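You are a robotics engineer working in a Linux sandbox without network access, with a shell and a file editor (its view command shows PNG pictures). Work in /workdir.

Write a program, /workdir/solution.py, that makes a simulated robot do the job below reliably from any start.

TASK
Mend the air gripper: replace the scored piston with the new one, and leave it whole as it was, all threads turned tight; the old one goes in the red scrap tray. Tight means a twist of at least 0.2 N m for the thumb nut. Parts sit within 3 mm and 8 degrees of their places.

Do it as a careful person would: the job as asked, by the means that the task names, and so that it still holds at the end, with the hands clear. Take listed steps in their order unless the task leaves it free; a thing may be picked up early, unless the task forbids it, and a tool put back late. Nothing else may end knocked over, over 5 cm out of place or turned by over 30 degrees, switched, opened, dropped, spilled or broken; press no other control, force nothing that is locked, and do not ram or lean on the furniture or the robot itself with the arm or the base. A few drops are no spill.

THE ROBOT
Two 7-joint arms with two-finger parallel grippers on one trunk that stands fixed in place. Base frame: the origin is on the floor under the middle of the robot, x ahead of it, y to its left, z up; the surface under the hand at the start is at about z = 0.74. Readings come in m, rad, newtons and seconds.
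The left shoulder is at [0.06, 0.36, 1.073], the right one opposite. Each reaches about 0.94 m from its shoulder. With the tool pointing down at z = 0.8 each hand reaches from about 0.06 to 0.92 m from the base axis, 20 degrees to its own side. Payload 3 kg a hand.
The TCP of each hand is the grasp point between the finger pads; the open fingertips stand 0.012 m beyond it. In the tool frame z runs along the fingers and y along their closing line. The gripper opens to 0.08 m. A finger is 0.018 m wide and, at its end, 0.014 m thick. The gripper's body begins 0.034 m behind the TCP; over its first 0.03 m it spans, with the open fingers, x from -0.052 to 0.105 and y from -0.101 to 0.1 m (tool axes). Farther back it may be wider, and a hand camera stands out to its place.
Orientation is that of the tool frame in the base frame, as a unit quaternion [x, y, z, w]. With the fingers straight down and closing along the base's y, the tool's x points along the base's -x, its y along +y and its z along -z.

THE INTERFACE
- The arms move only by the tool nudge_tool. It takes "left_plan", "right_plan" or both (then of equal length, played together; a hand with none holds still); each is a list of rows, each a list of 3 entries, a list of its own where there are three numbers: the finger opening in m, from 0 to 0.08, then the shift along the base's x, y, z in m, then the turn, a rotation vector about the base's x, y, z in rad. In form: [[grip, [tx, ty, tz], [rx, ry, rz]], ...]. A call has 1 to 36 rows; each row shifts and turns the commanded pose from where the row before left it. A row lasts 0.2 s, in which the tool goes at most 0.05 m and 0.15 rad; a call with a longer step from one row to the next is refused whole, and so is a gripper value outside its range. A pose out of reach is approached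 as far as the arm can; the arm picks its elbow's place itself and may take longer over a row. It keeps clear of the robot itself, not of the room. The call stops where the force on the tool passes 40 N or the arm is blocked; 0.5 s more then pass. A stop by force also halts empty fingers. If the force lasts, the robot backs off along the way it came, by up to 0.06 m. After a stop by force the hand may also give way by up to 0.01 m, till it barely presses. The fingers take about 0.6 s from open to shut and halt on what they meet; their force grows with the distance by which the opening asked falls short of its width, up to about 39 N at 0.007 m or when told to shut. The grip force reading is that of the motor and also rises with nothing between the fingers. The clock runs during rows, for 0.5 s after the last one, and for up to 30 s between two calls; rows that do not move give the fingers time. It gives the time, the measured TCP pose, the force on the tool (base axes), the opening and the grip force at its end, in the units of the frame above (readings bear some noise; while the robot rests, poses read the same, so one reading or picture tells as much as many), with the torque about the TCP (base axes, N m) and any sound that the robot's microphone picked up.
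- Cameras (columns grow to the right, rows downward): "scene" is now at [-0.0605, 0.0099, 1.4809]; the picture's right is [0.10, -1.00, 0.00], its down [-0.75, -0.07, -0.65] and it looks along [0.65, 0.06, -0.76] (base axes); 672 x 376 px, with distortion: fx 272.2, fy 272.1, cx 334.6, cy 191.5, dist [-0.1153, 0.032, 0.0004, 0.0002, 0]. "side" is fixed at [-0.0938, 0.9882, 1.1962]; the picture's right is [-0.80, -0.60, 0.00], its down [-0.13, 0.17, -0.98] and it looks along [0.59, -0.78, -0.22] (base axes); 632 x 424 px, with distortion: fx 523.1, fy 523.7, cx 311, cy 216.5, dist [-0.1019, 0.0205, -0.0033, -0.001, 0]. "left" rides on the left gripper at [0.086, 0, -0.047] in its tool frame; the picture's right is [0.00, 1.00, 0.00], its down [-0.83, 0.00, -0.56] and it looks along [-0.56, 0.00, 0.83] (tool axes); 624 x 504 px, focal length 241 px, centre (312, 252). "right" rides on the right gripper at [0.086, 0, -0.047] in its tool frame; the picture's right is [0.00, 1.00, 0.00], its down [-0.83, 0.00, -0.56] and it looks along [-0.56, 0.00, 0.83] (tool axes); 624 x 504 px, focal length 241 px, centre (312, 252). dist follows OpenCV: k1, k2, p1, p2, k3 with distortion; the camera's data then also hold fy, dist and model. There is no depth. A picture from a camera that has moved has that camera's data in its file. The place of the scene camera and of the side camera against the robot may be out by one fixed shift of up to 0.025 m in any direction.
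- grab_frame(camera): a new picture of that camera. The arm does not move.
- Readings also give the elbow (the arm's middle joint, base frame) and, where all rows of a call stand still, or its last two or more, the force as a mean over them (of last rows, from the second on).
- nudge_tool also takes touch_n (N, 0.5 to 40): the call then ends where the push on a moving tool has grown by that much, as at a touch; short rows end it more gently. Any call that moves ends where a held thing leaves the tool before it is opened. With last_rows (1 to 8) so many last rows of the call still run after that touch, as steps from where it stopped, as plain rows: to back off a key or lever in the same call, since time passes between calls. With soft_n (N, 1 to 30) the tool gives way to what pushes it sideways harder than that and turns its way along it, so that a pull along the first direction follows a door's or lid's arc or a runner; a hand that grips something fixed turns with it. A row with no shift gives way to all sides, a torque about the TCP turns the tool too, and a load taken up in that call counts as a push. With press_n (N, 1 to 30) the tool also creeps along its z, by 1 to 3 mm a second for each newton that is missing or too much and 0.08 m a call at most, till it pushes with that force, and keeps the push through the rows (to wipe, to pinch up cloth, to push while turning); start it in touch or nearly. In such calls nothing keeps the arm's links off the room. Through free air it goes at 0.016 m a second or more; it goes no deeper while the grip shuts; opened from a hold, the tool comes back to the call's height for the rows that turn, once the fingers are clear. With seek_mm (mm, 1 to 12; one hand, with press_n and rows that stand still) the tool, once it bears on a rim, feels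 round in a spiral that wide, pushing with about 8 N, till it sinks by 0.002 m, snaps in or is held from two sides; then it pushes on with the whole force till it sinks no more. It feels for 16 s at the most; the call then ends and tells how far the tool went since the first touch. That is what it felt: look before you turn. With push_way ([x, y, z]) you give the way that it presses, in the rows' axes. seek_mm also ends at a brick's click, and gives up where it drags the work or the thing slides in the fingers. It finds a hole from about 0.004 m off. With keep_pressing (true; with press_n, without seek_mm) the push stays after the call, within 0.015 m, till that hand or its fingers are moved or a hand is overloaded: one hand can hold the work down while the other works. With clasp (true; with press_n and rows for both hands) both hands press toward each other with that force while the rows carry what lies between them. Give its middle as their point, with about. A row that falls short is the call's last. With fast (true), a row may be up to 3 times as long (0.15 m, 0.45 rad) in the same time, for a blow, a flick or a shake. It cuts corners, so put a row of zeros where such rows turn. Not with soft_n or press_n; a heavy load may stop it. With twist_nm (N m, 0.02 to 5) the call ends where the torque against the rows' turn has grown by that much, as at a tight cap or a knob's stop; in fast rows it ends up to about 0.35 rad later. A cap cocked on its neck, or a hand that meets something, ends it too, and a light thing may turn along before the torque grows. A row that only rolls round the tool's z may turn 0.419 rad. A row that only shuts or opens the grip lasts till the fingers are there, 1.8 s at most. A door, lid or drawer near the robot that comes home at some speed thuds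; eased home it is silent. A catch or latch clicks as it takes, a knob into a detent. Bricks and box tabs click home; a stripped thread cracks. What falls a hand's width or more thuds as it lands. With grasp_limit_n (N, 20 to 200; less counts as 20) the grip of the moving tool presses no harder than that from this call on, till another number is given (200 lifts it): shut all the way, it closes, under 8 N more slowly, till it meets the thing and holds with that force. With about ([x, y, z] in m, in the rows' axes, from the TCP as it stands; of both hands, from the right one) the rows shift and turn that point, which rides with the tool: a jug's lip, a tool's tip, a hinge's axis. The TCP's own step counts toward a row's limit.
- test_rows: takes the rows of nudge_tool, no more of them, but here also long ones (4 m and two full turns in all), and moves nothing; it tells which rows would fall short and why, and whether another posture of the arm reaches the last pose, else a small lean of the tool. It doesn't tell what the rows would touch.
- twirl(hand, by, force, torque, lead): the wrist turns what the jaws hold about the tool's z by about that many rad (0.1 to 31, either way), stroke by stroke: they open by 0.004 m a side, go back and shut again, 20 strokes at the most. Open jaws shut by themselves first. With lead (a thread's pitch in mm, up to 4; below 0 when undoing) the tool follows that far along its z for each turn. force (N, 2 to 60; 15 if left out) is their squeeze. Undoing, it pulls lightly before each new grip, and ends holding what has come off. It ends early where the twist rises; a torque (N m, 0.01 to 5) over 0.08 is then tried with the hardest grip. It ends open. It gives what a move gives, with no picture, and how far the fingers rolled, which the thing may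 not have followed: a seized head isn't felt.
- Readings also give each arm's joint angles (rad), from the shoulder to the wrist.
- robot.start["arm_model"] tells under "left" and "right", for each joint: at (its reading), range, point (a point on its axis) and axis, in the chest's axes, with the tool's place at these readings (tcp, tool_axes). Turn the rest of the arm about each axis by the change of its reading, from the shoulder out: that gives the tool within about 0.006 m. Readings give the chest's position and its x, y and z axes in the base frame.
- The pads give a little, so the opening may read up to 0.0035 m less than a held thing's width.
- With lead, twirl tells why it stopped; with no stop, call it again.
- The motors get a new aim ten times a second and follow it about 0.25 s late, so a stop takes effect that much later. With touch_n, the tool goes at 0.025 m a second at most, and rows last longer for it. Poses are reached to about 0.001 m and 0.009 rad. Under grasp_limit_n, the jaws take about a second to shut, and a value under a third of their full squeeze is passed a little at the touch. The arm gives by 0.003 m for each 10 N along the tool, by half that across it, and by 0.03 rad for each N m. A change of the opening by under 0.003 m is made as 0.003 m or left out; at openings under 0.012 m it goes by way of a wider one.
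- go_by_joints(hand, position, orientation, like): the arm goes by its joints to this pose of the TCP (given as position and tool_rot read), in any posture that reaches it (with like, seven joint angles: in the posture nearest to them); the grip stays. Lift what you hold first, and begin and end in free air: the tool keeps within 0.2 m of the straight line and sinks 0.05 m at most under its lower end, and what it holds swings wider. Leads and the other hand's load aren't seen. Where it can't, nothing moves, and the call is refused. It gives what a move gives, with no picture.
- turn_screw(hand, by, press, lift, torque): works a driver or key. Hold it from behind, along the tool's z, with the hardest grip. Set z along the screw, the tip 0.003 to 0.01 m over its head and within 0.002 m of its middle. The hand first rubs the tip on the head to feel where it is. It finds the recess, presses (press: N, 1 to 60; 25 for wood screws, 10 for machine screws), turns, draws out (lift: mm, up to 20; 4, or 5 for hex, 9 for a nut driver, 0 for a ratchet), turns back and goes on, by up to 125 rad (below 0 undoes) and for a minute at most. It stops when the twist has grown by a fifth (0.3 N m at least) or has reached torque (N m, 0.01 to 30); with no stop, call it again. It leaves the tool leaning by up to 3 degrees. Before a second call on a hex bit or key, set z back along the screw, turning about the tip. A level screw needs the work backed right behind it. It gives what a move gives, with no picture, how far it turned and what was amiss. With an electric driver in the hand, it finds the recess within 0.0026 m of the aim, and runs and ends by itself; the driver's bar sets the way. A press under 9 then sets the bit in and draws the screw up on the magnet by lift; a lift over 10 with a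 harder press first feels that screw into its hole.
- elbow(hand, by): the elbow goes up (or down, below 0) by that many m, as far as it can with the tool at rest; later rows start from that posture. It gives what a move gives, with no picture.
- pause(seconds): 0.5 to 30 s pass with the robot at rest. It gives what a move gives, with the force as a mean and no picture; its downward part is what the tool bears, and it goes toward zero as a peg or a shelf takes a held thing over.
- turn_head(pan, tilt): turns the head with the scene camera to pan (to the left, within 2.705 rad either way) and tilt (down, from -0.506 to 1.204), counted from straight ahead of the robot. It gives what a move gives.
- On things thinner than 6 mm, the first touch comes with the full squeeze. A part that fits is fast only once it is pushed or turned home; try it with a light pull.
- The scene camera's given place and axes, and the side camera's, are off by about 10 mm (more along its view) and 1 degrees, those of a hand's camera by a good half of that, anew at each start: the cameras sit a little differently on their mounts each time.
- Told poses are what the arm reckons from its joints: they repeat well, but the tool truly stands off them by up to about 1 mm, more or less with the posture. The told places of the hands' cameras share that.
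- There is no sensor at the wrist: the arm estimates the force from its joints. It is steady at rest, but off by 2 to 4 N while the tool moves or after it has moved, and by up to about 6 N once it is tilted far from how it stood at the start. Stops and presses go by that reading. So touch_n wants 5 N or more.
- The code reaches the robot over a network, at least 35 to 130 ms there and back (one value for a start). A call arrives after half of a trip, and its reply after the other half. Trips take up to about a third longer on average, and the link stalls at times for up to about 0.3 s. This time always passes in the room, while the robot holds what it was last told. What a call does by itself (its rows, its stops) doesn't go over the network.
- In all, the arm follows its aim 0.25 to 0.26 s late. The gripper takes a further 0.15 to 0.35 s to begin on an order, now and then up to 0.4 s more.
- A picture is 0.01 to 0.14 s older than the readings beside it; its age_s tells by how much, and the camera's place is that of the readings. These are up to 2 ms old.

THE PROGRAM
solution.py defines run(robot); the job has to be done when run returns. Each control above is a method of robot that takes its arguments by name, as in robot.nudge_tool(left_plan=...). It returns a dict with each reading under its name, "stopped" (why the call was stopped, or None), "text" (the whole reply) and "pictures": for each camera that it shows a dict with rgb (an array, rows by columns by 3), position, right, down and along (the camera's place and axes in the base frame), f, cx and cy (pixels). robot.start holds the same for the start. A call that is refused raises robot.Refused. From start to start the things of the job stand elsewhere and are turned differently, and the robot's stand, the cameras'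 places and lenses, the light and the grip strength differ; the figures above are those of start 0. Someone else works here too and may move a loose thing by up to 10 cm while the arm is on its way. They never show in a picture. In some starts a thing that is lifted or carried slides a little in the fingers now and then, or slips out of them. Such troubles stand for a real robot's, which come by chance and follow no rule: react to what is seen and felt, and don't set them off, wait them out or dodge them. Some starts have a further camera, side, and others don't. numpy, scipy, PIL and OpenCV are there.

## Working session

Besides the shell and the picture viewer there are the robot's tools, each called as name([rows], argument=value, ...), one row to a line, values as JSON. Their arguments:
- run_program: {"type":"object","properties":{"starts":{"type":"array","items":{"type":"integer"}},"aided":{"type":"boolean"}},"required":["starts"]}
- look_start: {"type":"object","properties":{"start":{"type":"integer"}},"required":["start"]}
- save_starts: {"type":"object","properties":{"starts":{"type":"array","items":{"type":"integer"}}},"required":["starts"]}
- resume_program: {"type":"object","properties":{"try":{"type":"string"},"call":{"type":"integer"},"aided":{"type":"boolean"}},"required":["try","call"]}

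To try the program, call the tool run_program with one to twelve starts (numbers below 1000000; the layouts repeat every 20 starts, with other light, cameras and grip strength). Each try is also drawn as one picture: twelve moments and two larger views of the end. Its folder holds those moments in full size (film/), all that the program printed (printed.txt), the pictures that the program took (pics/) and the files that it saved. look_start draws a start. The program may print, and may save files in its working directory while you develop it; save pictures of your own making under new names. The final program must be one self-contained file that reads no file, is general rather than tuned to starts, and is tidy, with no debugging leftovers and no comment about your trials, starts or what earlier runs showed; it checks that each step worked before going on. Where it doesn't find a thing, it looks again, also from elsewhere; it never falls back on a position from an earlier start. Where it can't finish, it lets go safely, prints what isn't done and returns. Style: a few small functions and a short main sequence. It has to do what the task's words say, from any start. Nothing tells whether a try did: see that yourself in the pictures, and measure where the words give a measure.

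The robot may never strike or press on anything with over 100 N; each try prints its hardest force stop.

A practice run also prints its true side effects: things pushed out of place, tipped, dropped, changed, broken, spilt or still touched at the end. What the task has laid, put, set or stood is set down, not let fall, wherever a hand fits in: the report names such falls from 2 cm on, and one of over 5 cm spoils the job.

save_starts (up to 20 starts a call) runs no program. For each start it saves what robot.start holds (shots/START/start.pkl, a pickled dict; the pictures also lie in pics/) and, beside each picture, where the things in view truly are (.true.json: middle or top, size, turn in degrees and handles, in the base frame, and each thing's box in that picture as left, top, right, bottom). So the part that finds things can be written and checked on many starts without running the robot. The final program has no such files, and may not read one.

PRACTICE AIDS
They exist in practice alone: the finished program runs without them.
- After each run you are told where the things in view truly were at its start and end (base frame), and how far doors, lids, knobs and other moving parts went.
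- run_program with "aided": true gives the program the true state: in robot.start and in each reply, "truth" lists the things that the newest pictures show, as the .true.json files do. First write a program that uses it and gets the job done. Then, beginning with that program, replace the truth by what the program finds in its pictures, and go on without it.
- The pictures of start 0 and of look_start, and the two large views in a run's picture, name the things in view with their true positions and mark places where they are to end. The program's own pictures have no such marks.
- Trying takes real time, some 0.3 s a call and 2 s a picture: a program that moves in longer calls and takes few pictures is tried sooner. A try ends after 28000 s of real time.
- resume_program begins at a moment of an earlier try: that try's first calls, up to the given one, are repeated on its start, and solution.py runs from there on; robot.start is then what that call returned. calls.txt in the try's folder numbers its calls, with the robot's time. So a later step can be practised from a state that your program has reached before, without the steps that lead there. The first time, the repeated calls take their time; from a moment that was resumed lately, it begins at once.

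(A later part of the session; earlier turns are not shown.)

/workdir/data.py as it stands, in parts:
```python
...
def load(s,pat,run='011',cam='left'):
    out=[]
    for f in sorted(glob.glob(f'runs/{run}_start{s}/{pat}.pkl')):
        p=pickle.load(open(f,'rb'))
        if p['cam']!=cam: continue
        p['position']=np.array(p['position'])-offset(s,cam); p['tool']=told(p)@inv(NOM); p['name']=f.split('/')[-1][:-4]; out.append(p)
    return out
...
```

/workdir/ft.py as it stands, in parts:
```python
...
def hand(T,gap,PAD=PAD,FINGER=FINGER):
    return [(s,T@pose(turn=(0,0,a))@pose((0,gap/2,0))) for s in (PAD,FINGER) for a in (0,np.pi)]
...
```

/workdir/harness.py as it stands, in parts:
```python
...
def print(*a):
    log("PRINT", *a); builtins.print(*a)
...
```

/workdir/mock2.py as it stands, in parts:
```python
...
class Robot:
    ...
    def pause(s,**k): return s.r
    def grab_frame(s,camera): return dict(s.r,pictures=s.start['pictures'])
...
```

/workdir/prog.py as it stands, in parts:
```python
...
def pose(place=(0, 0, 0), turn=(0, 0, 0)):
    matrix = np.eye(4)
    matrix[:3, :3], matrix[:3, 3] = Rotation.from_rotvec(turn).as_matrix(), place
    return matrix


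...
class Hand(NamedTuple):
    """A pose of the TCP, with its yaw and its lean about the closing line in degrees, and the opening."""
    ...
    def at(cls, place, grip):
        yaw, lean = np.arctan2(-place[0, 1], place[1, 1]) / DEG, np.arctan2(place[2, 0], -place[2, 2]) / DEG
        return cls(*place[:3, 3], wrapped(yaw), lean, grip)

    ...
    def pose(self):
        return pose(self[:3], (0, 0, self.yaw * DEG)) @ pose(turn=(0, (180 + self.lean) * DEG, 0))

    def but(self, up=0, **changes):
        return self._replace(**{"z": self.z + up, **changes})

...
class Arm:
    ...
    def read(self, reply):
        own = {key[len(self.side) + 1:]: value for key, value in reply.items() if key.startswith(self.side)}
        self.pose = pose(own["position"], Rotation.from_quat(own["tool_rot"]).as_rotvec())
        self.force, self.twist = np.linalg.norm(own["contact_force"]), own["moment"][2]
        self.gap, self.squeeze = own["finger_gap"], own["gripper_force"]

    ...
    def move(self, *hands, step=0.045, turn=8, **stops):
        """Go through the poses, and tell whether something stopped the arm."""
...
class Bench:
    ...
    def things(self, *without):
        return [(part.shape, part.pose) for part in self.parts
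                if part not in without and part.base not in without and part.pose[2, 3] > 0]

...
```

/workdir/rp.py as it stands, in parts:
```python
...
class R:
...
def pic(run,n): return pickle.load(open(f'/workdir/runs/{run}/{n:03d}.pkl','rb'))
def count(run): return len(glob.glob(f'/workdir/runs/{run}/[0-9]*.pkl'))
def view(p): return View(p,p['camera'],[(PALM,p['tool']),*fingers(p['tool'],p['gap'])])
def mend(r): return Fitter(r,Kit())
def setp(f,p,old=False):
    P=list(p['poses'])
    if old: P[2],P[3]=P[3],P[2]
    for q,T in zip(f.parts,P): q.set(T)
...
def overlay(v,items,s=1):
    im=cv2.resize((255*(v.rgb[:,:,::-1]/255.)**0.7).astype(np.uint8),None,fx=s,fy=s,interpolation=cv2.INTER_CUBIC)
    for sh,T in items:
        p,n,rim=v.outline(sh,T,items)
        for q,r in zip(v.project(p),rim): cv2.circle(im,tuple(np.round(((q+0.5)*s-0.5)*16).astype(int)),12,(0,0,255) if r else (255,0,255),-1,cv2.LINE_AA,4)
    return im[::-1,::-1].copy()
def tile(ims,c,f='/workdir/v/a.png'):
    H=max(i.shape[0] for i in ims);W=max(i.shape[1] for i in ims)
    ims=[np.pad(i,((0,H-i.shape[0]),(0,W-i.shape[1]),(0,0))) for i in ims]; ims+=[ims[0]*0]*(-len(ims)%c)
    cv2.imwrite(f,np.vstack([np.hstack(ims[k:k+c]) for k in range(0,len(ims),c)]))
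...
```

```bash
cd /workdir; ls runs/017_start31 | grep -v pkl; for s in 20 21 22 24 25 27 30 31; do echo == $s; grep "examined.*thumb nut\|PRINT\|BRING thumb" runs/017_start$s/log.txt | tail -n +7| cut -c1-120; done
```

```text
calls.txt
film
film.png
log.txt
pics
printed.txt
solution.py
== 20
BRING thumb nut -> air gripper t=848.9 c525 wall=1619
  examined -> True thumb nut at [470 9 750] h0 t0 ERR [0.3 -0.2 0.5] true y-89.0 t0
  examined -> True thumb nut at [570 79 848] h0 t0 ERR [0.0 -0.7 -0.0] true y-125.0 t0
BRING thumb nut -> air gripper t=1109.6 c668 wall=2184
  examined -> True thumb nut at [570 309 750] h0 t0 ERR [0.3 -0.1 0.5] true y-89.0 t0
  examined -> True thumb nut at [570 219 848] h-0 t0 ERR [0.3 -0.7 0.0] true y-126.0 t0
== 21
BRING thumb nut -> air gripper t=977.7 c582 wall=1939
  examined -> True thumb nut at [520 -41 750] h0 t0 ERR [-0.4 0.5 0.5] true y-89.0 t0
  examined -> True thumb nut at [620 31 848] h0 t0 ERR [0.3 0.6 -0.4] true y-122.0 t0
BRING thumb nut -> air gripper t=1210.9 c708 wall=2475
  examined -> True thumb nut at [620 319 750] h0 t0 ERR [-1.1 0.4 0.5] true y-91.0 t0
  examined -> True thumb nut at [620 171 848] h-0 t0 ERR [0.1 0.8 -0.2] true y-121.0 t0
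== 22
BRING thumb nut -> air gripper t=917.6 c558 wall=1692
  examined -> True thumb nut at [570 -0 750] h0 t0 ERR [1.0 0.6 0.5] true y-91.0 t0
  examined -> True thumb nut at [671 81 849] h-0 t0 ERR [0.9 0.9 1.1] true y-118.0 t0
BRING thumb nut -> air gripper t=1080.6 c643 wall=2020
  examined -> True thumb nut at [671 310 750] h0 t0 ERR [-0.0 1.1 0.5] true y-91.0 t0
  examined -> True thumb nut at [671 221 849] h-0 t0 ERR [0.9 0.8 0.8] true y-120.0 t0
== 24
BRING thumb nut -> air gripper t=903.3 c558 wall=1653
  examined -> True thumb nut at [570 10 750] h0 t0 ERR [1.6 0.7 0.5] true y-91.0 t0
  examined -> True thumb nut at [671 81 848] h0 t0 ERR [0.7 0.9 -0.0] true y-124.0 t0
BRING thumb nut -> air gripper t=1121.5 c677 wall=2130
  examined -> True thumb nut at [670 321 750] h0 t0 ERR [0.3 1.6 0.5] true y-90.0 t0
  examined -> True thumb nut at [671 221 848] h-0 t0 ERR [1.0 1.0 0.1] true y-124.0 t0
== 25
BRING thumb nut -> air gripper t=850.4 c529 wall=1700
  examined -> True thumb nut at [520 -150 750] h-0 t0 ERR [0.4 -1.3 0.5] true y-91.0 t0
  examined -> True thumb nut at [620 -71 849] h0 t0 ERR [0.3 -1.3 1.3] true y-123.0 t0
BRING thumb nut -> air gripper t=1059.8 c634 wall=2152
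  examined -> True thumb nut at [621 210 750] h-0 t0 ERR [0.6 -0.5 0.5] true y-92.0 t0
  examined -> True thumb nut at [621 69 849] h0 t0 ERR [0.6 -1.1 1.1] true y-127.0 t0
== 27
PRINT Trying again: the guide plate could not be set down as planned.
BRING thumb nut -> air gripper t=911.6 c551 wall=1725
  examined -> True thumb nut at [519 -101 750] h-0 t0 ERR [0.0 -0.5 0.5] true y-88.0 t0
PRINT Trying again: the thumb nut does not get tight.
  examined -> True thumb nut at [620 -20 848] h0 t0 ERR [-0.0 -0.5 -0.1] true y-123.0 t0
  examined -> True thumb nut at [620 -21 848] h0 t0 ERR [0.2 -0.5 -0.2] true y-128.0 t0
BRING thumb nut -> air gripper t=1593.3 c904 wall=3232
  examined -> True thumb nut at [620 209 750] h-0 t0 ERR [0.0 -0.4 0.5] true y-91.0 t0
  examined -> True thumb nut at [620 208 750] h-0 t0 ERR [-0.1 -0.7 0.5] true y-111.0 t0
PRINT Trying again: the thumb nut does not get tight.
  examined -> True thumb nut at [620 119 848] h-0 t0 ERR [0.3 -0.5 -0.2] true y-148.0 t0
  examined -> True thumb nut at [620 119 848] h-0 t0 ERR [0.2 -0.6 0.1] true y-162.0 t0
== 30
BRING thumb nut -> air gripper t=843.1 c533 wall=1670
  examined -> True thumb nut at [470 -39 750] h-0 t0 ERR [-0.1 -0.1 0.5] true y-92.0 t0
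  examined -> True thumb nut at [570 29 848] h0 t0 ERR [0.0 -0.7 -0.1] true y-119.0 t0
BRING thumb nut -> air gripper t=1023.6 c631 wall=2054
  examined -> True thumb nut at [520 260 750] h0 t0 ERR [-0.2 -0.4 0.5] true y-92.0 t0
  examined -> True thumb nut at [570 170 848] h0 t0 ERR [0.1 -0.4 0.2] true y-126.0 t0
== 31
BRING thumb nut -> air gripper t=905.6 c529 wall=1681
  examined -> True thumb nut at [470 -89 750] h-0 t0 ERR [-0.1 -0.1 0.5] true y-92.0 t0
  examined -> True thumb nut at [570 -20 848] h-0 t0 ERR [-0.1 -0.5 0.5] true y-127.0 t0
BRING thumb nut -> air gripper t=1180.7 c674 wall=2288
  examined -> True thumb nut at [570 250 750] h0 t0 ERR [-0.1 -0.0 0.5] true y-99.0 t0
PRINT Trying again: the thumb nut does not get tight.
  examined -> True thumb nut at [570 120 849] h-0 t0 ERR [0.3 -0.5 0.5] true y-137.0 t0
PRINT Trying again: the thumb nut does not get tight.
  examined -> True thumb nut at [570 119 848] h-0 t0 ERR [0.3 -0.6 0.3] true y-100.0 t0
PRINT Trying again: the thumb nut does not come off.
  examined -> True thumb nut at [570 119 856] h-0 t0 ERR [0.3 -0.7 -0.1] true y-79.0 t0
  examined -> True thumb nut at [570 119 848] h0 t0 ERR [0.2 -0.6 0.4] true y-68.0 t0
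```

```bash
cd /workdir; cat exp_seek.py | head -60; cat build.py
```

```text
import numpy as np
from scipy.spatial.transform import Rotation as Ro
def run(robot):
    st={'r':robot.start}
    def say(tag):
        r=st['r']; g=robot.grab_frame(camera='left'); t=[t for t in g['truth'] if t['name']=='new piston']
        print(tag, np.round(np.array(r['left_position'])*1000,1), np.round(r['left_contact_force'],1), 'stop',r['stopped'], 'T',r['time'], [(np.round(np.array(x['centre'])*1000,1).tolist(),x['tilt']) for x in t])
    def go(p,step,**k):
        d=np.array(p)/1000-np.array(st['r']['left_position']); n=int(np.linalg.norm(d)/step)+1
        st['r']=robot.nudge_tool(left_plan=[[0,(d/n).tolist(),[0,0,0]]]*n,**k)
    st['r']=robot.pause(seconds=0.5); say('start')
    for dx,dy,mm,press in ((0,2.2,3,8),(2.0,0,3,8),(0,-2.8,4,8),(-1.5,1.5,3,6),(0,1.5,3,10)):
        go((570+dx,50+dy,847),0.01); go((570+dx,50+dy,847),0.01); say(f'above {dx} {dy}')
        go((570+dx,50+dy,832),0.0015,touch_n=6); say(' touched')
        st['r']=robot.nudge_tool(left_plan=[[0,[0,0,0],[0,0,0]]]*2,press_n=press,seek_mm=mm)
        print(st['r']['text'][:700]); say(' sought')
        p=np.array(st['r']['left_position'])*1000
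        go((p[0],p[1],812),0.002,touch_n=8); say(' lowered')
        p=np.array(st['r']['left_position'])*1000
        go((p[0],p[1],850),0.01); say(' lifted')
import sys,glob
src=''.join(open(f).read() for f in sorted(glob.glob('/workdir/src/*.py')))
open('/workdir/prog.py','w').write(src)
open('/workdir/solution.py','w').write(src+''.join(open('/workdir/'+f).read() for f in sys.argv[1:]))
print(len(src.split('\n')),'lines; longest',max(map(len,src.split('\n'))))
```

```bash
cd /workdir; cat > exp_nut.py <<'EOF'


# ===== experiment
def run(robot):
    arm, other = Arm(robot, "left"), Arm(robot, "right")
    other.move(other.rest)
    nuts = sorted([t for t in robot.start['truth'] if t['name'] == 'thumb nut'], key=lambda t: t['centre'][1])
    def yaw(c):
        g = robot.grab_frame(camera='left')
        L = [t for t in g['truth'] if t['name'] == 'thumb nut']
        t = min(L, key=lambda t: np.linalg.norm(np.array(t['centre'])[:2] - c[:2]))
        return t['yaw']
    def mz(n=4):
        return [round(robot.pause(seconds=0.5)['left_moment'][2], 2) for _ in range(n)]
    f = lambda L: ' '.join(f'{x:.2f}' for x in L)
    c = np.array(nuts[1]['centre'])
    h = Hand(c[0], c[1], 0.8575, grip=0.035)
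    arm.move(h.but(z=1.0)); arm.move(h.but(yaw=-138, up=0.03)); arm.move(h.but(yaw=-138), step=0.01)
    print('open', f(mz(6)), 'yaw', yaw(c))
    arm.move(arm.hand.but(grip=0)); print('shut', f(mz(4)), 'squeeze', arm.squeeze, 'gap', arm.gap)
    T = []
    for k in range(12):
        arm.move(arm.hand.but(yaw=arm.hand.yaw + 2)); T.append(arm.twist)
    print('undo by 2', f(T), 'yaw', yaw(c))
    arm.move(arm.hand.but(yaw=-42), turn=24); print('undone', f(mz(3)), 'yaw', yaw(c))
    T = []
    for k in range(30):
        arm.move(arm.hand.but(yaw=arm.hand.yaw - (11 if k < 6 else 2))); T.append(arm.twist)
        if k in (5, 14, 17, 20, 23, 26, 29): print('  up', k, arm.hand.yaw, f(T), '|', f(mz(2)), 'yaw', yaw(c)); T = []
    # other nut: twirl
    arm.move(arm.hand.but(grip=0.035)); arm.move(arm.hand.but(z=0.93))
    c = np.array(nuts[0]['centre']); h = Hand(c[0], c[1], 0.8575, grip=0.035)
    arm.move(h.but(z=0.93, yaw=-100)); arm.move(h.but(yaw=-100), step=0.01); arm.move(arm.hand.but(grip=0))
    print('second', yaw(c))
    arm.move(arm.hand.but(yaw=-60), turn=24); print('undone', yaw(c))
    for by, tq in ((0.3, 0.3), (0.8, 0.3), (0.5, 0.3), (0.5, 0.45)):
        r = robot.twirl(hand='left', by=by, torque=tq, lead=1.25, force=60)
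        arm.read(r); arm.hand, arm.aim = Hand.at(arm.pose, arm.gap), arm.pose
        print('twirl', by, tq, 't', r['time'], 'hand yaw', round(arm.hand.yaw), np.round(arm.pose[:3, 3], 4), 'nut', yaw(c), '|', r['stopped'], '|', [l for l in r['text'].split('\n') if not l.startswith(('left', 'right', 'chest', 'head', 'time', 'stopped'))])
    arm.move(arm.hand.but(grip=0.035)); arm.move(arm.hand.but(z=0.95))
EOF
python3 build.py exp_nut.py; python3 -c "
import pickle;s=pickle.load(open('shots/1/start.pkl','rb'));print(s.keys())"
```

```text
869 lines; longest 119
dict_keys(['stopped', 'text', 'time', 'left_position', 'left_tool_rot', 'left_contact_force', 'left_moment', 'left_finger_gap', 'left_gripper_force', 'left_joint angles', 'left_elbow', 'right_position', 'right_tool_rot', 'right_contact_force', 'right_moment', 'right_finger_gap', 'right_gripper_force', 'right_joint angles', 'right_elbow', 'chest position', 'chest axes', 'head pan, tilt', 'pictures', 'arm_model'])
```

run_program(starts=[21,31,27,22], aided=true)

```text
start 21: the program ran to its end; ended at 150 s after 103 calls; force stops 0; side effects: none; picture: runs/018_start21/film.png
truly, at the start (base frame, m): new piston middle [0.608, 0.26, 0.77], turned -168.0 degrees; guide plate middle [0.62, 0.1, 0.813], turned -90.0 degrees; brass wedge middle [0.62, 0.1, 0.82], turned -90.0 degrees; gripper jaw middle [0.62, 0.069, 0.847], turned -90.0 degrees; gripper jaw middle [0.62, 0.131, 0.847], turned 90.0 degrees; cover plate middle [0.62, 0.1, 0.834], turned -90.0 degrees; thumb nut middle [0.62, 0.17, 0.848], turned -90.0 degrees; thumb nut middle [0.62, 0.03, 0.848], turned -90.0 degrees; scrap top [0.61, -0.24, 0.744], turned -90.0 degrees; red scrap tray middle [0.61, -0.24, 0.757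], turned -90.0 degrees; leaflet middle [0.836, 0.09, 0.873], turned -80.0 degrees
truly, at the end (base frame, m): new piston middle [0.608, 0.26, 0.77], turned -168.0 degrees; guide plate middle [0.62, 0.1, 0.813], turned -90.0 degrees; brass wedge middle [0.62, 0.1, 0.82], turned -90.0 degrees; gripper jaw middle [0.62, 0.069, 0.847], turned -90.0 degrees; gripper jaw middle [0.62, 0.129, 0.847], turned 90.0 degrees; cover plate middle [0.62, 0.1, 0.834], turned -90.0 degrees; thumb nut middle [0.62, 0.17, 0.848], turned -109.0 degrees; thumb nut middle [0.62, 0.03, 0.848], turned -116.0 degrees; scored piston middle [0.62, 0.1, 0.794], turned -90.0 degrees; scrap top [0.61, -0.24, 0.744], turned -90.0 degrees; leaflet middle [0.836, 0.09, 0.873], turned -80.0 degrees; red scrap tray middle [0.61, -0.24, 0.757], turned -90.0 degrees
open -0.02 -0.02 -0.03 -0.05 -0.03 -0.03 yaw -90.0
shut 0.03 0.00 0.02 0.02 squeeze 39.3 gap 0.0245
undo by 2 -0.07 -0.06 -0.05 -0.02 0.01 -0.04 -0.05 -0.04 -0.03 0.01 -0.02 0.00 yaw -67.0
undone 0.01 0.04 0.04 yaw 4.0
  up 5 -108.0 0.05 -0.03 -0.02 -0.11 0.00 0.04 | 0.04 0.05 yaw -62.0
  up 14 -126.0 0.01 -0.02 0.00 -0.05 -0.06 0.00 0.06 0.05 0.07 | 0.06 0.04 yaw -80.0
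  up 17 -132.0 0.03 0.02 0.01 | 0.03 0.02 yaw -86.0
  up 20 -138.0 0.02 0.02 0.02 | -0.04 -0.06 yaw -92.0
  up 23 -144.0 0.04 0.12 0.17 | 0.08 0.05 yaw -98.0
  up 26 -150.0 0.17 0.27 0.37 | 0.24 0.19 yaw -104.0
  up 29 -156.0 0.32 0.32 0.33 | 0.26 0.18 yaw -109.0
second -90.0
undone -49.0
twirl 0.3 0.3 t 104.6 hand yaw -77 [0.6212 0.0302 0.8572] nut -66.0 | None | ['fingers rolled: 0.297', 'strokes: 1']
twirl 0.8 0.3 t 119.2 hand yaw -94 [0.6203 0.0292 0.8568] nut -109.0 | the twist at the wrist rose to the torque asked for | ['fingers rolled: 0.506', 'strokes: 2']
twirl 0.5 0.3 t 132.3 hand yaw -97 [0.6202 0.0293 0.8567] nut -112.0 | the twist at the wrist rose to the torque asked for | ['fingers rolled: 0.017', 'strokes: 2']
twirl 0.5 0.45 t 146.7 hand yaw -129 [0.6196 0.0295 0.8569] nut -116.0 | None | ['fingers rolled: 0.506', 'strokes: 2']

start 31: the program ran to its end; ended at 151 s after 103 calls; force stops 0; side effects: none; picture: runs/018_start31/film.png
truly, at the start (base frame, m): new piston middle [0.512, 0.195, 0.77], turned -114.0 degrees; guide plate middle [0.57, 0.05, 0.813], turned -90.0 degrees; brass wedge middle [0.57, 0.05, 0.82], turned -90.0 degrees; gripper jaw middle [0.57, 0.019, 0.847], turned -90.0 degrees; gripper jaw middle [0.57, 0.08, 0.847], turned 90.0 degrees; cover plate middle [0.57, 0.05, 0.834], turned -90.0 degrees; thumb nut middle [0.57, 0.12, 0.848], turned -90.0 degrees; thumb nut middle [0.57, -0.02, 0.848], turned -90.0 degrees; scrap top [0.56, -0.29, 0.744], turned -90.0 degrees; red scrap tray middle [0.56, -0.29, 0.757], turned -90.0 degrees; leaflet middle [0.86, 0.032, 0.873], turned -105.0 degrees
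truly, at the end (base frame, m): new piston middle [0.512, 0.195, 0.77], turned -114.0 degrees; guide plate middle [0.57, 0.05, 0.813], turned -90.0 degrees; brass wedge middle [0.57, 0.05, 0.82], turned -90.0 degrees; gripper jaw middle [0.57, 0.019, 0.847], turned -90.0 degrees; gripper jaw middle [0.57, 0.08, 0.847], turned 90.0 degrees; cover plate middle [0.57, 0.05, 0.834], turned -90.0 degrees; thumb nut middle [0.57, 0.12, 0.848], turned -109.0 degrees; thumb nut middle [0.57, -0.02, 0.848], turned -117.0 degrees; scored piston middle [0.57, 0.05, 0.794], turned -90.0 degrees; scrap top [0.56, -0.29, 0.744], turned -90.0 degrees; leaflet middle [0.86, 0.032, 0.873], turned -105.0 degrees; red scrap tray middle [0.56, -0.29, 0.757], turned -90.0 degrees
open -0.03 -0.02 -0.03 -0.03 -0.02 -0.02 yaw -90.0
shut 0.00 0.03 -0.01 0.03 squeeze 48.1 gap 0.0245
undo by 2 -0.04 0.00 0.00 0.00 -0.01 0.02 0.00 -0.03 0.01 -0.04 -0.06 -0.06 yaw -67.0
undone -0.07 -0.04 -0.04 yaw 5.0
  up 5 -108.0 -0.12 -0.12 -0.12 -0.10 -0.17 -0.06 | -0.06 -0.05 yaw -62.0
  up 14 -126.0 -0.07 -0.12 -0.11 -0.08 -0.08 -0.02 0.00 0.03 0.02 | 0.03 0.02 yaw -80.0
  up 17 -132.0 0.03 0.00 -0.03 | -0.05 -0.05 yaw -86.0
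  up 20 -138.0 0.01 0.04 0.11 | 0.07 0.06 yaw -92.0
  up 23 -144.0 0.15 0.11 0.07 | 0.04 -0.07 yaw -98.0
  up 26 -150.0 0.12 0.18 0.22 | 0.14 0.07 yaw -104.0
  up 29 -156.0 0.23 0.33 0.33 | 0.23 0.23 yaw -109.0
second -90.0
undone -49.0
twirl 0.3 0.3 t 107.0 hand yaw -77 [ 0.57   -0.0198  0.8572] nut -65.0 | None | ['fingers rolled: 0.297', 'strokes: 1']
twirl 0.8 0.3 t 122.3 hand yaw -101 [ 0.5702 -0.0197  0.8574] nut -115.0 | the twist at the wrist rose to the torque asked for | ['fingers rolled: 0.593', 'strokes: 2']
twirl 0.5 0.3 t 135.2 hand yaw -102 [ 0.5703 -0.0195  0.8573] nut -117.0 | the twist at the wrist rose to the torque asked for | ['fingers rolled: 0.017', 'strokes: 2']
twirl 0.5 0.45 t 148.2 hand yaw -106 [ 0.5702 -0.0198  0.8573] nut -117.0 | the twist at the wrist rose to the torque asked for | ['fingers rolled: 0.017', 'strokes: 2']

start 27: the program ran to its end; ended at 148 s after 103 calls; force stops 0; side effects: none; picture: runs/018_start27/film.png
truly, at the start (base frame, m): new piston middle [0.475, 0.202, 0.77], turned -138.0 degrees; guide plate middle [0.62, 0.05, 0.813], turned -90.0 degrees; brass wedge middle [0.62, 0.05, 0.82], turned -90.0 degrees; gripper jaw middle [0.62, 0.019, 0.847], turned -90.0 degrees; gripper jaw middle [0.62, 0.08, 0.847], turned 90.0 degrees; cover plate middle [0.62, 0.05, 0.834], turned -90.0 degrees; thumb nut middle [0.62, 0.12, 0.848], turned -90.0 degrees; thumb nut middle [0.62, -0.02, 0.848], turned -90.0 degrees; scrap top [0.61, -0.29, 0.744], turned -90.0 degrees; red scrap tray middle [0.61, -0.29, 0.757], turned -90.0 degrees
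truly, at the end (base frame, m): new piston middle [0.475, 0.202, 0.77], turned -138.0 degrees; guide plate middle [0.62, 0.05, 0.813], turned -90.0 degrees; brass wedge middle [0.62, 0.05, 0.82], turned -91.0 degrees; gripper jaw middle [0.62, 0.019, 0.847], turned -90.0 degrees; gripper jaw middle [0.62, 0.079, 0.847], turned 89.0 degrees; cover plate middle [0.62, 0.05, 0.834], turned -90.0 degrees; thumb nut middle [0.62, 0.12, 0.848], turned -109.0 degrees; thumb nut middle [0.62, -0.02, 0.848], turned -116.0 degrees; scored piston middle [0.62, 0.05, 0.794], turned -90.0 degrees; scrap top [0.61, -0.29, 0.744], turned -90.0 degrees; red scrap tray middle [0.61, -0.29, 0.757], turned -90.0 degrees; leaflet middle [0.907, 0.174, 0.873], turned -79.0 degrees
open -0.07 -0.06 -0.07 -0.06 -0.06 -0.06 yaw -90.0
shut -0.04 -0.04 0.01 -0.05 squeeze 41.9 gap 0.0246
undo by 2 -0.17 -0.23 -0.03 0.00 -0.05 0.05 -0.01 -0.03 -0.12 0.03 0.04 0.05 yaw -68.0
undone 0.09 0.08 0.07 yaw 4.0
  up 5 -108.0 0.05 0.08 0.05 -0.11 0.01 0.12 | 0.12 0.13 yaw -62.0
  up 14 -126.0 0.11 0.05 0.01 -0.01 0.05 -0.06 -0.12 -0.20 -0.07 | -0.07 -0.06 yaw -80.0
  up 17 -132.0 -0.07 -0.02 0.12 | 0.08 0.08 yaw -86.0
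  up 20 -138.0 0.04 0.15 0.15 | 0.11 0.10 yaw -92.0
  up 23 -144.0 0.11 0.24 0.23 | 0.13 0.15 yaw -98.0
  up 26 -150.0 0.22 0.33 0.36 | 0.28 0.29 yaw -104.0
  up 29 -156.0 0.42 0.51 0.63 | 0.37 0.51 yaw -109.0
second -90.0
undone -50.0
twirl 0.3 0.3 t 103.7 hand yaw -77 [ 0.6207 -0.0206  0.8575] nut -66.0 | None | ['fingers rolled: 0.297', 'strokes: 1']
twirl 0.8 0.3 t 118.6 hand yaw -96 [ 0.6204 -0.0208  0.8578] nut -112.0 | the twist at the wrist rose to the torque asked for | ['fingers rolled: 0.489', 'strokes: 2']
twirl 0.5 0.3 t 131.5 hand yaw -99 [ 0.6202 -0.0213  0.8578] nut -114.0 | the twist at the wrist rose to the torque asked for | ['fingers rolled: 0.017', 'strokes: 2']
twirl 0.5 0.45 t 145.0 hand yaw -105 [ 0.6199 -0.022   0.8573] nut -116.0 | the twist at the wrist rose to the torque asked for | ['fingers rolled: 0.017', 'strokes: 2']

start 22: the program ran to its end; ended at 144 s after 103 calls; force stops 0; side effects: none; picture: runs/018_start22/film.png
truly, at the start (base frame, m): new piston middle [0.527, 0.127, 0.77], turned -173.0 degrees; guide plate middle [0.67, 0.15, 0.813], turned -90.0 degrees; brass wedge middle [0.67, 0.15, 0.82], turned -90.0 degrees; gripper jaw middle [0.67, 0.119, 0.847], turned -90.0 degrees; gripper jaw middle [0.67, 0.181, 0.847], turned 90.0 degrees; cover plate middle [0.67, 0.15, 0.834], turned -90.0 degrees; thumb nut middle [0.67, 0.22, 0.848], turned -90.0 degrees; thumb nut middle [0.67, 0.08, 0.848], turned -90.0 degrees; scrap top [0.66, -0.19, 0.744], turned -90.0 degrees; red scrap tray middle [0.66, -0.19, 0.757], turned -90.0 degrees
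truly, at the end (base frame, m): new piston middle [0.527, 0.127, 0.77], turned -173.0 degrees; guide plate middle [0.67, 0.15, 0.813], turned -90.0 degrees; brass wedge middle [0.67, 0.149, 0.82], turned -90.0 degrees; gripper jaw middle [0.67, 0.119, 0.847], turned -90.0 degrees; gripper jaw middle [0.67, 0.179, 0.847], turned 90.0 degrees; cover plate middle [0.67, 0.15, 0.834], turned -90.0 degrees; thumb nut middle [0.67, 0.22, 0.848], turned -110.0 degrees; thumb nut middle [0.67, 0.08, 0.848], turned -117.0 degrees; scored piston middle [0.67, 0.15, 0.794], turned -90.0 degrees; scrap top [0.66, -0.19, 0.744], turned -90.0 degrees; red scrap tray middle [0.66, -0.19, 0.757], turned -90.0 degrees; leaflet middle [0.959, 0.246, 0.873], turned -87.0 degrees
open -0.08 -0.09 -0.06 -0.08 -0.08 -0.08 yaw -90.0
shut 0.00 0.00 -0.02 -0.02 squeeze 51.5 gap 0.0245
undo by 2 -0.10 -0.21 -0.19 -0.10 -0.06 -0.07 -0.11 -0.05 -0.09 -0.12 -0.15 -0.15 yaw -68.0
undone 0.03 0.04 0.03 yaw 4.0
  up 5 -108.0 0.00 0.03 0.01 0.06 -0.07 -0.01 | -0.03 -0.03 yaw -62.0
  up 14 -126.0 0.03 0.01 -0.01 0.01 -0.08 -0.03 0.05 0.07 0.08 | 0.11 0.10 yaw -80.0
  up 17 -132.0 -0.01 -0.04 0.02 | 0.00 0.01 yaw -87.0
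  up 20 -138.0 0.00 0.01 0.04 | -0.01 0.00 yaw -92.0
  up 23 -144.0 0.17 0.17 0.20 | 0.12 0.12 yaw -98.0
  up 26 -150.0 0.20 0.28 0.16 | 0.06 0.04 yaw -104.0
  up 29 -156.0 0.33 0.32 0.45 | 0.11 0.27 yaw -110.0
second -90.0
undone -48.0
twirl 0.3 0.3 t 100.4 hand yaw -77 [0.6719 0.0799 0.8576] nut -65.0 | None | ['fingers rolled: 0.297', 'strokes: 1']
twirl 0.8 0.3 t 115.0 hand yaw -98 [0.6704 0.0794 0.8571] nut -112.0 | the twist at the wrist rose to the torque asked for | ['fingers rolled: 0.489', 'strokes: 2']
twirl 0.5 0.3 t 127.8 hand yaw -100 [0.6703 0.0795 0.857 ] nut -116.0 | the twist at the wrist rose to the torque asked for | ['fingers rolled: 0.017', 'strokes: 2']
twirl 0.5 0.45 t 140.7 hand yaw -104 [0.6703 0.0797 0.8571] nut -117.0 | the twist at the wrist rose to the torque asked for | ['fingers rolled: 0.017', 'strokes: 2']
```

```bash
cd /workdir; grep -n "BRING guide" runs/017_start23/log.txt; sed -n '/BRING guide/,$p' runs/017_start23/log.txt | cut -c1-230 | head -75; tail -20 runs/017_start23/log.txt | cut -c1-200
```

```text
298:BRING guide plate -> None t=514.0 c308 wall=1031
BRING guide plate -> None t=514.0 c308 wall=1031
  examine guide plate [570 150 813]
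    . c310 t=517.8 l p=[569.9 150.6 939.5] e=[-0.2 0.5 -0.3] y0 l0 F=[-1 -1 -0] Mz=0.04 gap=80.0  
   pic 35 c312
    . c314 t=522.5 l p=[570.1 149.8 940.1] e=[0.0 -0.4 0.3] y-90 l0 F=[0 -2 1] Mz=0.10 gap=80.0  
   pic 36 c316
  fit 0.74 moved 1.2 guide plate at [570 150 812] h0 t0 ERR [-0.2 0.2 -1.1] true y-90.0 t0
  examined -> True guide plate at [570 150 812] h0 t0 ERR [-0.2 0.3 -1.1] true y-90.0 t0
    . c318 t=526.0 l p=[570.4 150.7 847.6] e=[0.6 0.4 0.2] y-90 l0 F=[-2 -2 0] Mz=0.06 gap=73.8  
    . c319 t=528.2 l p=[569.7 150.2 810.5] e=[-0.1 -0.1 0.1] y-90 l0 F=[-1 -1 0] Mz=0.12 gap=73.8  
    . c320 t=530.1 l p=[569.6 150.3 810.5] e=[-0.2 0.0 0.1] y-90 l0 F=[-3 -0 3] Mz=0.28 gap=54.0  
    . c322 t=533.8 l p=[569.6 150.2 873.3] e=[-0.2 -0.1 -1.3] y-90 l0 F=[-1 -1 -5] Mz=0.01 gap=54.0  
    . c323 t=536.9 l p=[329.9 260.2 765.5] e=[-0.1 0.2 -0.1] y-90 l-0 F=[-0 1 -5] Mz=0.08 gap=54.0  
   pic 37 c325
  hold ok 1.12 vs 1.12 by 0.0 guide plate at [330 260 767] h0 t0 ERR [0.2 0.2 -1.2] true y-90.0 t0
    . c326 t=541.6 l p=[330.2 260.6 754.3] e=[0.2 0.6 8.7] y-90 l-0 F=[0 -1 -6] Mz=0.03 gap=54.0  STOP stopped in row 11 (left hand): the force on the tool changed by as muc
  lowered ok short -1.3
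    . c327 t=543.0 l p=[330.6 260.5 754.3] e=[0.4 -0.1 0.0] y-90 l0 F=[-0 0 -1] Mz=-0.01 gap=73.8  
  examine guide plate [330 261 757]
   test_rows: left hand would fall short: row 1, 2 (row 1: joint 4 at its end (1 is at the shoulder); short by 0.016 m and 0.192 rad; another posture of the arm reaches the last pose)
    . c329 t=544.4 l p=[329.9 261.4 796.8] e=[-50.1 -258.6 -303.2] y0 l0 F=[-1 -0 -1] Mz=0.07 gap=80.0  STOP None
PRINT Trying again: the left hand was stopped on its way, or has lost its load.
  examine guide plate [330 261 757]
   test_rows: left hand would fall short: row 1, 2 (row 1: the arm would meet the robot's body; short by 0.037 m and 0.663 rad; another posture of the arm reaches the last pose)
    . c331 t=545.8 l p=[330.8 262.2 799.5] e=[-49.2 -257.8 -300.5] y0 l0 F=[-1 -0 0] Mz=-0.05 gap=80.0  STOP None
PRINT Trying again: the left hand was stopped on its way, or has lost its load.
  examine guide plate [330 261 757]
   test_rows: left hand would fall short: row 1, 2 (row 1: the arm would meet the robot's body; short by 0.039 m and 0.716 rad; another posture of the arm reaches the last pose)
    . c333 t=547.2 l p=[330.8 263.2 801.6] e=[-49.2 -256.8 -298.4] y0 l0 F=[1 -1 -2] Mz=0.07 gap=80.0  STOP None
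PRINT Trying again: the left hand was stopped on its way, or has lost its load.
  examine guide plate [330 261 757]
   test_rows: left hand would fall short: row 1, 2 (row 1: the arm would meet the robot's body; short by 0.04 m and 0.75 rad; another posture of the arm reaches the last pose)
    . c335 t=548.4 l p=[330.6 263.9 802.3] e=[-49.4 -256.1 -297.7] y0 l0 F=[-1 -1 -3] Mz=0.06 gap=80.0  STOP None
PRINT Trying again: the left hand was stopped on its way, or has lost its load.
  examine guide plate [330 261 757]
   test_rows: left hand would fall short: row 1, 2 (row 1: the arm would meet the robot's body; short by 0.041 m and 0.768 rad; another posture of the arm reaches the last pose)
    . c337 t=549.6 l p=[330.6 263.9 802.2] e=[-49.4 -256.1 -297.8] y0 l0 F=[-1 -1 -3] Mz=0.05 gap=80.0  STOP None
PRINT Trying again: the left hand was stopped on its way, or has lost its load.
  examine guide plate [330 261 757]
   test_rows: left hand would fall short: row 1, 2 (row 1: the arm would meet the robot's body; short by 0.041 m and 0.768 rad; another posture of the arm reaches the last pose)
    . c339 t=550.8 l p=[330.7 263.8 802.1] e=[-49.3 -256.2 -297.9] y0 l0 F=[-0 -1 -2] Mz=0.00 gap=80.0  STOP None
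PRINT Trying again: the left hand was stopped on its way, or has lost its load.
  examine guide plate [330 261 757]
   test_rows: left hand would fall short: row 1, 2 (row 1: the arm would meet the robot's body; short by 0.04 m and 0.75 rad; another posture of the arm reaches the last pose)
    . c341 t=552.0 l p=[330.6 264.0 802.3] e=[-49.4 -256.0 -297.7] y0 l0 F=[-0 -1 -1] Mz=0.01 gap=80.0  STOP None
PRINT Trying again: the left hand was stopped on its way, or has lost its load.
PRINT The air gripper is not mended: the guide plate is not in its place.
    . c342 t=553.2 l p=[330.6 263.9 802.3] e=[-49.4 -256.1 -297.7] y0 l0 F=[-0 -1 -1] Mz=0.00 gap=80.0  STOP None
Traceback (most recent call last):
  File "solution.py", line 938, in run
    try: _run(Spy(robot))
         ~~~~^^^^^^^^^^^^
  File "solution.py", line 868, in run
    fitter.travel(arm, arm.rest)
    ~~~~~~~~~~~~~^^^^^^^^^^^^^^^
  File "solution.py", line 481, in travel
    raise Trouble(f"the {arm.side} hand was stopped on its way, or has lost its load")
<run_path>.Trouble: the left hand was stopped on its way, or has lost its load

PRINT CRASH Trouble('the left hand was stopped on its way, or has lost its load')
END 553.2 calls 342 wall 1108 cpu 42
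PRINT Trying again: the left hand was stopped on its way, or has lost its load.
  examine guide plate [330 261 757]
   test_rows: left hand would fall short: row 1, 2 (row 1: the arm would meet the robot's body; short by 0.04 m and 0.75 rad; another posture of the arm reaches the last pose)
    . c341 t=552.0 l p=[330.6 264.0 802.3] e=[-49.4 -256.0 -297.7] y0 l0 F=[-0 -1 -1] Mz=0.01 gap=80.0  STOP None
PRINT Trying again: the left hand was stopped on its way, or has lost its load.
PRINT The air gripper is not mended: the guide plate is not in its place.
    . c342 t=553.2 l p=[330.6 263.9 802.3] e=[-49.4 -256.1 -297.7] y0 l0 F=[-0 -1 -1] Mz=0.00 gap=80.0  STOP None
Traceback (most recent call last):
  File "solution.py", line 938, in run
    try: _run(Spy(robot))
         ~~~~^^^^^^^^^^^^
  File "solution.py", line 868, in run
    fitter.travel(arm, arm.rest)
    ~~~~~~~~~~~~~^^^^^^^^^^^^^^^
  File "solution.py", line 481, in travel
    raise Trouble(f"the {arm.side} hand was stopped on its way, or has lost its load")
<run_path>.Trouble: the left hand was stopped on its way, or has lost its load

PRINT CRASH Trouble('the left hand was stopped on its way, or has lost its load')
END 553.2 calls 342 wall 1108 cpu 42
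```

```bash
cd /workdir; python3 -c "
import pickle,numpy as np
from scipy.spatial.transform import Rotation as R
np.set_printoptions(precision=3,suppress=True)
s=pickle.load(open('shots/0/start.pkl','rb'));m=s['arm_model']['left']
print(m)
"; sed -n 325,342p runs/017_start23/calls.txt; grep -h test_rows runs/017_*/log.txt | cut -c1-170 | sed 's/short by.*rad//' | sort | uniq -c | sort -rn | head
```

```text
{'at': [-0.00942, -0.44017, -0.0548, 2.34049, -0.02513, 1.24041, -0.04957], 'range': [[-2.86234, 2.86234], [-1.72788, 1.72788], [-2.86234, 2.86234], [0.10472, 3.03687], [-2.86234, 2.86234], [-0.57596, 3.12414], [-3.64774, 2.07694]], 'point': [[0.06, 0.36, 0.0], [0.06, 0.36, 0.0], [-0.0746, 0.3587, 0.2859], [-0.0002, 0.364, 0.321], [0.3892, 0.3859, 0.2746], [0.3892, 0.3859, 0.2746], [0.4771, 0.3904, 0.1676]], 'axis': [[0.0, 0.0, -1.0], [-0.0094, 1.0, 0.0], [0.4261, 0.004, -0.9047], [-0.059, 0.998, -0.0234], [-0.9448, -0.0482, 0.3241], [-0.0509, 0.9987, 0.0004], [-0.0003, -0.0004, 1.0]], 'slides': [False, False, False, False, False, False, False], 'tcp': [0.4772, 0.3904, 0.0676], 'tool_axes': [[-1.0, -0.0014, -0.0003], [-0.0014, 1.0, 0.0004], [0.0003, 0.0004, -1.0]]}
325 538.0 s grab_frame
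326 541.6 s nudge_tool
327 543.0 s nudge_tool
328 543.0 s test_rows
329 544.4 s nudge_tool
330 544.4 s test_rows
331 545.8 s nudge_tool
332 545.8 s test_rows
333 547.2 s nudge_tool
334 547.3 s test_rows
335 548.4 s nudge_tool
336 548.5 s test_rows
337 549.6 s nudge_tool
338 549.7 s test_rows
339 550.8 s nudge_tool
340 550.9 s test_rows
341 552.0 s nudge_tool
342 553.2 s nudge_tool
      4    test_rows: left hand would fall short: row 1, 2 (row 1: the arm would meet the robot's body; ; another posture of the arm reaches the las
      2    test_rows: left hand would fall short: row 1, 2 (row 1: the arm would meet the robot's body; ; another posture of the arm reaches the last 
      1    test_rows: left hand would fall short: row 1, 2 (row 1: joint 4 at its end (1 is at the shoulder); ; another posture of the arm reaches t
```

View /workdir/runs/017_start23/film.png

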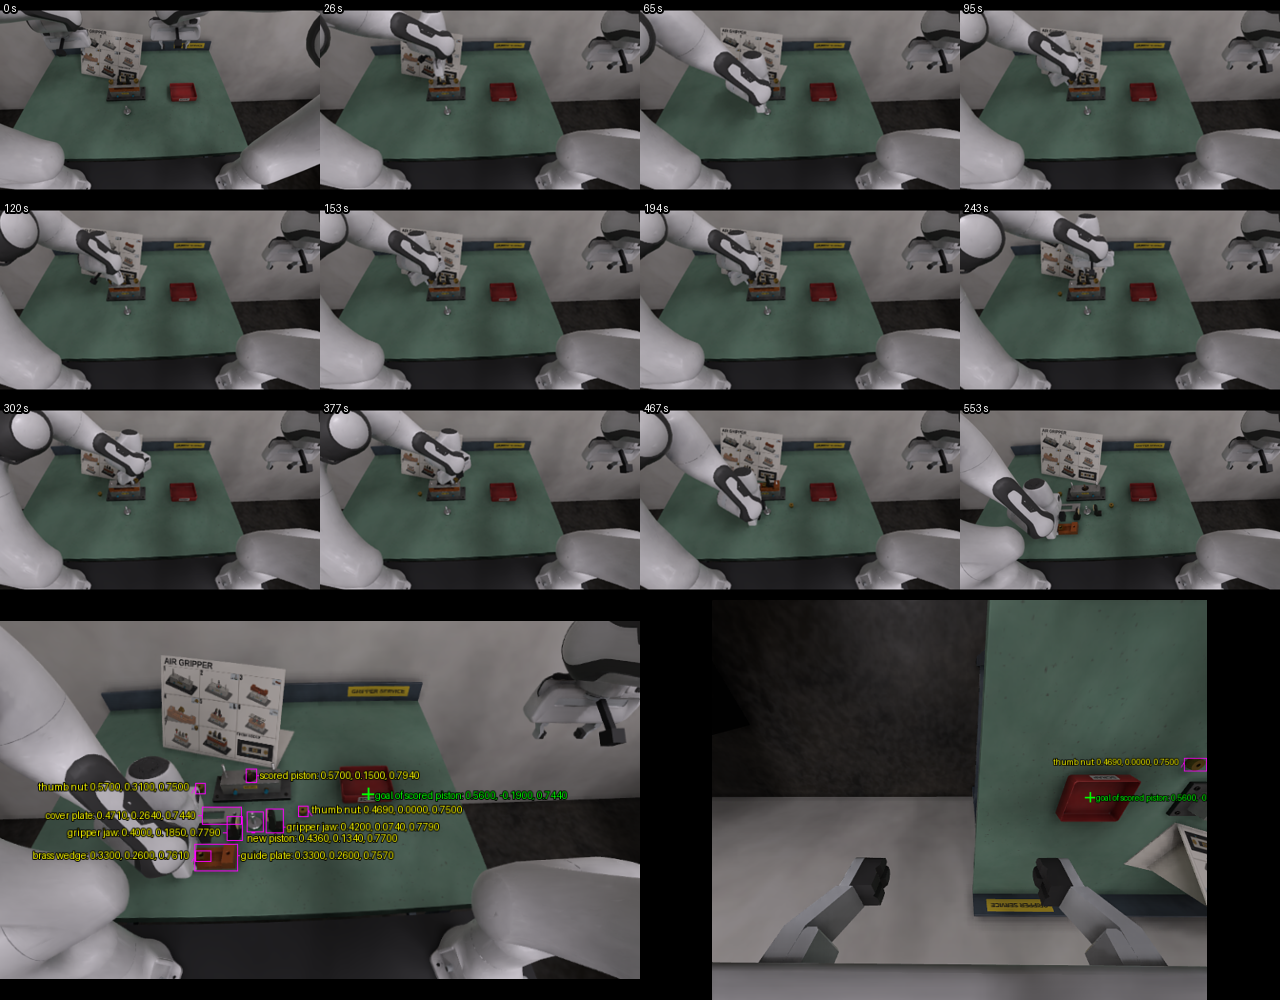

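```bash
cd /workdir; for s in 28 29; do echo == $s; grep -v '^   pic' runs/017_start$s/log.txt | awk '/BRING jaw/{n++} n>0' | grep -v '^    \. .*[0-9]  $' | cut -c1-200 | head -42; done
```

```text
== 28
BRING jaw -> None t=454.4 c256 wall=927
  examine jaw [570 30 847]
  fit 0.69 moved 0.9 jaw at [569 31 848] h0 t0 ERR [-0.6 0.6 0.6] true y90.0 t0
  examined -> True jaw at [569 31 848] h0 t0 ERR [-0.7 0.7 0.6] true y90.0 t0
  hold ok 1.37 vs 1.38 by 0.0 jaw at [510 156 789] h-0 t0 ERR [-0.3 0.6 0.8] true y90.0 t0
    . c274 t=480.0 l p=[510.3 150.0 792.6] e=[0.3 0.0 10.7] y-90 l-0 F=[-1 -2 -2] Mz=0.07 gap=23.9  STOP stopped in row 9 (left hand): the force on the tool changed by as much
  lowered ok short 0.7
  examine jaw [510 156 779]
  fit 0.75 moved 0.4 jaw at [510 156 779] h0 t0 ERR [-0.6 -0.4 -0.3] true y90.0 t0
  examined -> True jaw at [511 156 779] h0 t0 ERR [-0.4 -0.3 0.0] true y90.0 t0
BRING jaw -> None t=490.7 c283 wall=987
  examine jaw [570 -31 847]
  fit 0.71 moved 1.1 jaw at [570 -30 846] h180 t0 ERR [-0.4 1.0 -0.7] true y-90.0 t0
  examined -> True jaw at [569 -30 846] h180 t0 ERR [-0.5 1.1 -0.7] true y-90.0 t0
    . c298 t=511.0 l p=[507.2 -25.9 891.5] e=[87.2 4.1 89.5] y-90 l-0 F=[2 -1 2] Mz=0.20 gap=0.0 ['heard: thud'] STOP stopped in row 5 (left hand): the held thing left the tool; the comman
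PRINT Trying again: the left hand was stopped on its way, or has lost its load.
  examine jaw [507 -32 879]
  fit 0.25 moved 7.9 jaw at [515 -33 879] h180 t0 ERR [44.2 -52.4 119.5] true y-79.0 t91
  fit 0.61 moved 0.0 jaw at [471 20 760] h11 t91 ERR [0.5 0.6 0.6] true y-79.0 t91
  anyhow 0.62 jaw at [471 20 760] h11 t91 ERR [0.5 0.6 0.6] true y-79.0 t91
  examined -> True jaw at [471 20 760] h11 t91 ERR [0.5 0.6 0.6] true y-79.0 t91
PRINT Trying again: there is no room to grasp the jaw.
  examine jaw [471 20 759]
  fit 0.72 moved 0.9 jaw at [471 19 759] h11 t91 ERR [-0.0 0.3 0.0] true y-79.0 t91
  examined -> True jaw at [471 19 759] h11 t91 ERR [-0.0 0.3 0.0] true y-79.0 t91
PRINT Trying again: there is no room to grasp the jaw.
  examine jaw [471 19 759]
  fit 0.73 moved 0.3 jaw at [471 19 759] h11 t91 ERR [-0.0 0.5 0.1] true y-79.0 t91
  examined -> True jaw at [471 19 759] h11 t91 ERR [-0.0 0.5 0.1] true y-79.0 t91
PRINT Trying again: there is no room to grasp the jaw.
  examine jaw [471 19 759]
  fit 0.72 moved 0.2 jaw at [471 20 759] h11 t91 ERR [-0.2 0.6 0.2] true y-79.0 t91
  examined -> True jaw at [471 20 759] h11 t91 ERR [-0.2 0.6 0.2] true y-79.0 t91
PRINT Trying again: there is no room to grasp the jaw.
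  examine jaw [471 20 759]
  fit 0.71 moved 0.3 jaw at [471 19 759] h11 t91 ERR [-0.2 0.4 -0.0] true y-79.0 t91
  examined -> True jaw at [471 19 759] h11 t91 ERR [-0.2 0.4 -0.0] true y-79.0 t91
PRINT Trying again: there is no room to grasp the jaw.
  examine jaw [471 19 759]
  fit 0.71 moved 0.2 jaw at [471 19 759] h11 t91 ERR [0.0 0.4 0.1] true y-79.0 t91
  examined -> True jaw at [471 19 759] h11 t91 ERR [0.0 0.4 0.1] true y-79.0 t91
PRINT Trying again: there is no room to grasp the jaw.
== 29
BRING jaw -> None t=469.9 c256 wall=960
  examine jaw [570 80 847]
  fit 0.69 moved 1.4 jaw at [570 80 848] h-1 t0 ERR [-0.1 -0.1 1.3] true y90.0 t0
  examined -> True jaw at [570 80 848] h-1 t0 ERR [-0.1 -0.1 1.3] true y90.0 t0
  hold ok 1.46 vs 1.48 by 0.0 jaw at [420 16 790] h-0 t0 ERR [-0.1 -0.2 1.5] true y90.0 t0
    . c274 t=496.8 l p=[420.5 9.8 793.2] e=[0.5 -0.2 11.5] y-90 l-0 F=[0 -0 -4] Mz=-0.04 gap=23.8  STOP stopped in row 8 (left hand): the force on the tool changed by as much
  lowered ok short 1.5
  examine jaw [420 15 779]
  fit 0.81 moved 0.9 jaw at [421 16 780] h0 t0 ERR [-0.1 -0.1 0.6] true y90.0 t0
  examined -> True jaw at [421 16 779] h0 t0 ERR [0.1 -0.0 0.0] true y90.0 t0
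BRING jaw -> None t=508.1 c283 wall=1024
  examine jaw [570 19 847]
  fit 0.78 moved 0.3 jaw at [570 19 847] h-179 t0 ERR [0.1 0.2 0.2] true y-90.0 t0
  examined -> True jaw at [570 19 847] h-179 t0 ERR [0.2 0.1 0.2] true y-90.0 t0
    . c298 t=529.9 l p=[474.8 -16.0 830.5] e=[54.8 24.0 28.5] y-90 l-0 F=[-1 -1 -1] Mz=-0.14 gap=0.0 ['heard: thud'] STOP stopped in row 7 (left hand): the held thing left the tool; the comman
PRINT Trying again: the left hand was stopped on its way, or has lost its load.
  examine jaw [475 -22 817]
  fit 0.16 moved 5.1 jaw at [477 -27 818] h-174 t0 ERR [56.5 -42.7 38.6] true y90.0 t0
  fit 0.72 moved 0.2 jaw at [495 49 762] h-163 t92 ERR [0.0 -1.3 2.8] true y107.0 t91
  anyhow 0.75 jaw at [495 49 762] h-163 t92 ERR [0.0 -1.3 2.8] true y107.0 t91
  examined -> True jaw at [495 49 762] h-163 t92 ERR [0.0 -1.3 2.8] true y107.0 t91
PRINT Trying again: there is no room to grasp the jaw.
  examine jaw [495 49 762]
  fit 0.70 moved 1.7 jaw at [495 50 761] h-162 t92 ERR [0.3 -0.1 1.6] true y107.0 t91
  examined -> True jaw at [495 50 761] h-162 t92 ERR [0.3 -0.1 1.6] true y107.0 t91
PRINT Trying again: there is no room to grasp the jaw.
  examine jaw [495 50 761]
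  fit 0.69 moved 0.1 jaw at [495 50 761] h-162 t92 ERR [0.3 -0.1 1.5] true y107.0 t91
  examined -> True jaw at [495 50 761] h-162 t92 ERR [0.3 -0.1 1.5] true y107.0 t91
PRINT Trying again: there is no room to grasp the jaw.
  examine jaw [495 50 760]
  fit 0.70 moved 0.1 jaw at [495 50 761] h-163 t92 ERR [0.4 -0.1 1.6] true y107.0 t91
  examined -> True jaw at [495 50 761] h-163 t92 ERR [0.4 -0.1 1.6] true y107.0 t91
PRINT Trying again: there is no room to grasp the jaw.
  examine jaw [495 50 760]
  fit 0.71 moved 0.2 jaw at [495 50 761] h-162 t92 ERR [0.4 -0.3 1.6] true y107.0 t91
  examined -> True jaw at [495 50 761] h-162 t92 ERR [0.4 -0.3 1.6] true y107.0 t91
PRINT Trying again: there is no room to grasp the jaw.
  examine jaw [495 50 760]
  fit 0.71 moved 0.2 jaw at [495 50 761] h-162 t92 ERR [0.3 -0.2 1.5] true y107.0 t91
  examined -> True jaw at [495 50 761] h-162 t92 ERR [0.3 -0.2 1.5] true y107.0 t91
PRINT Trying again: there is no room to grasp the jaw.
```

```bash
cd /workdir; cat > t20.py <<'EOF'
from rp import *
ims=[]
for run in ('017_start28','017_start29'):
    f=mend(R(int(run[-2:]))); n=count(run)
    for k in (n-1,n):
        p=pic(run,k); setp(f,p); ims.append(overlay(view(p),f.things()))
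tile(ims,2)
EOF
timeout 200 python3 t20.py
```

```text
(no output)
```

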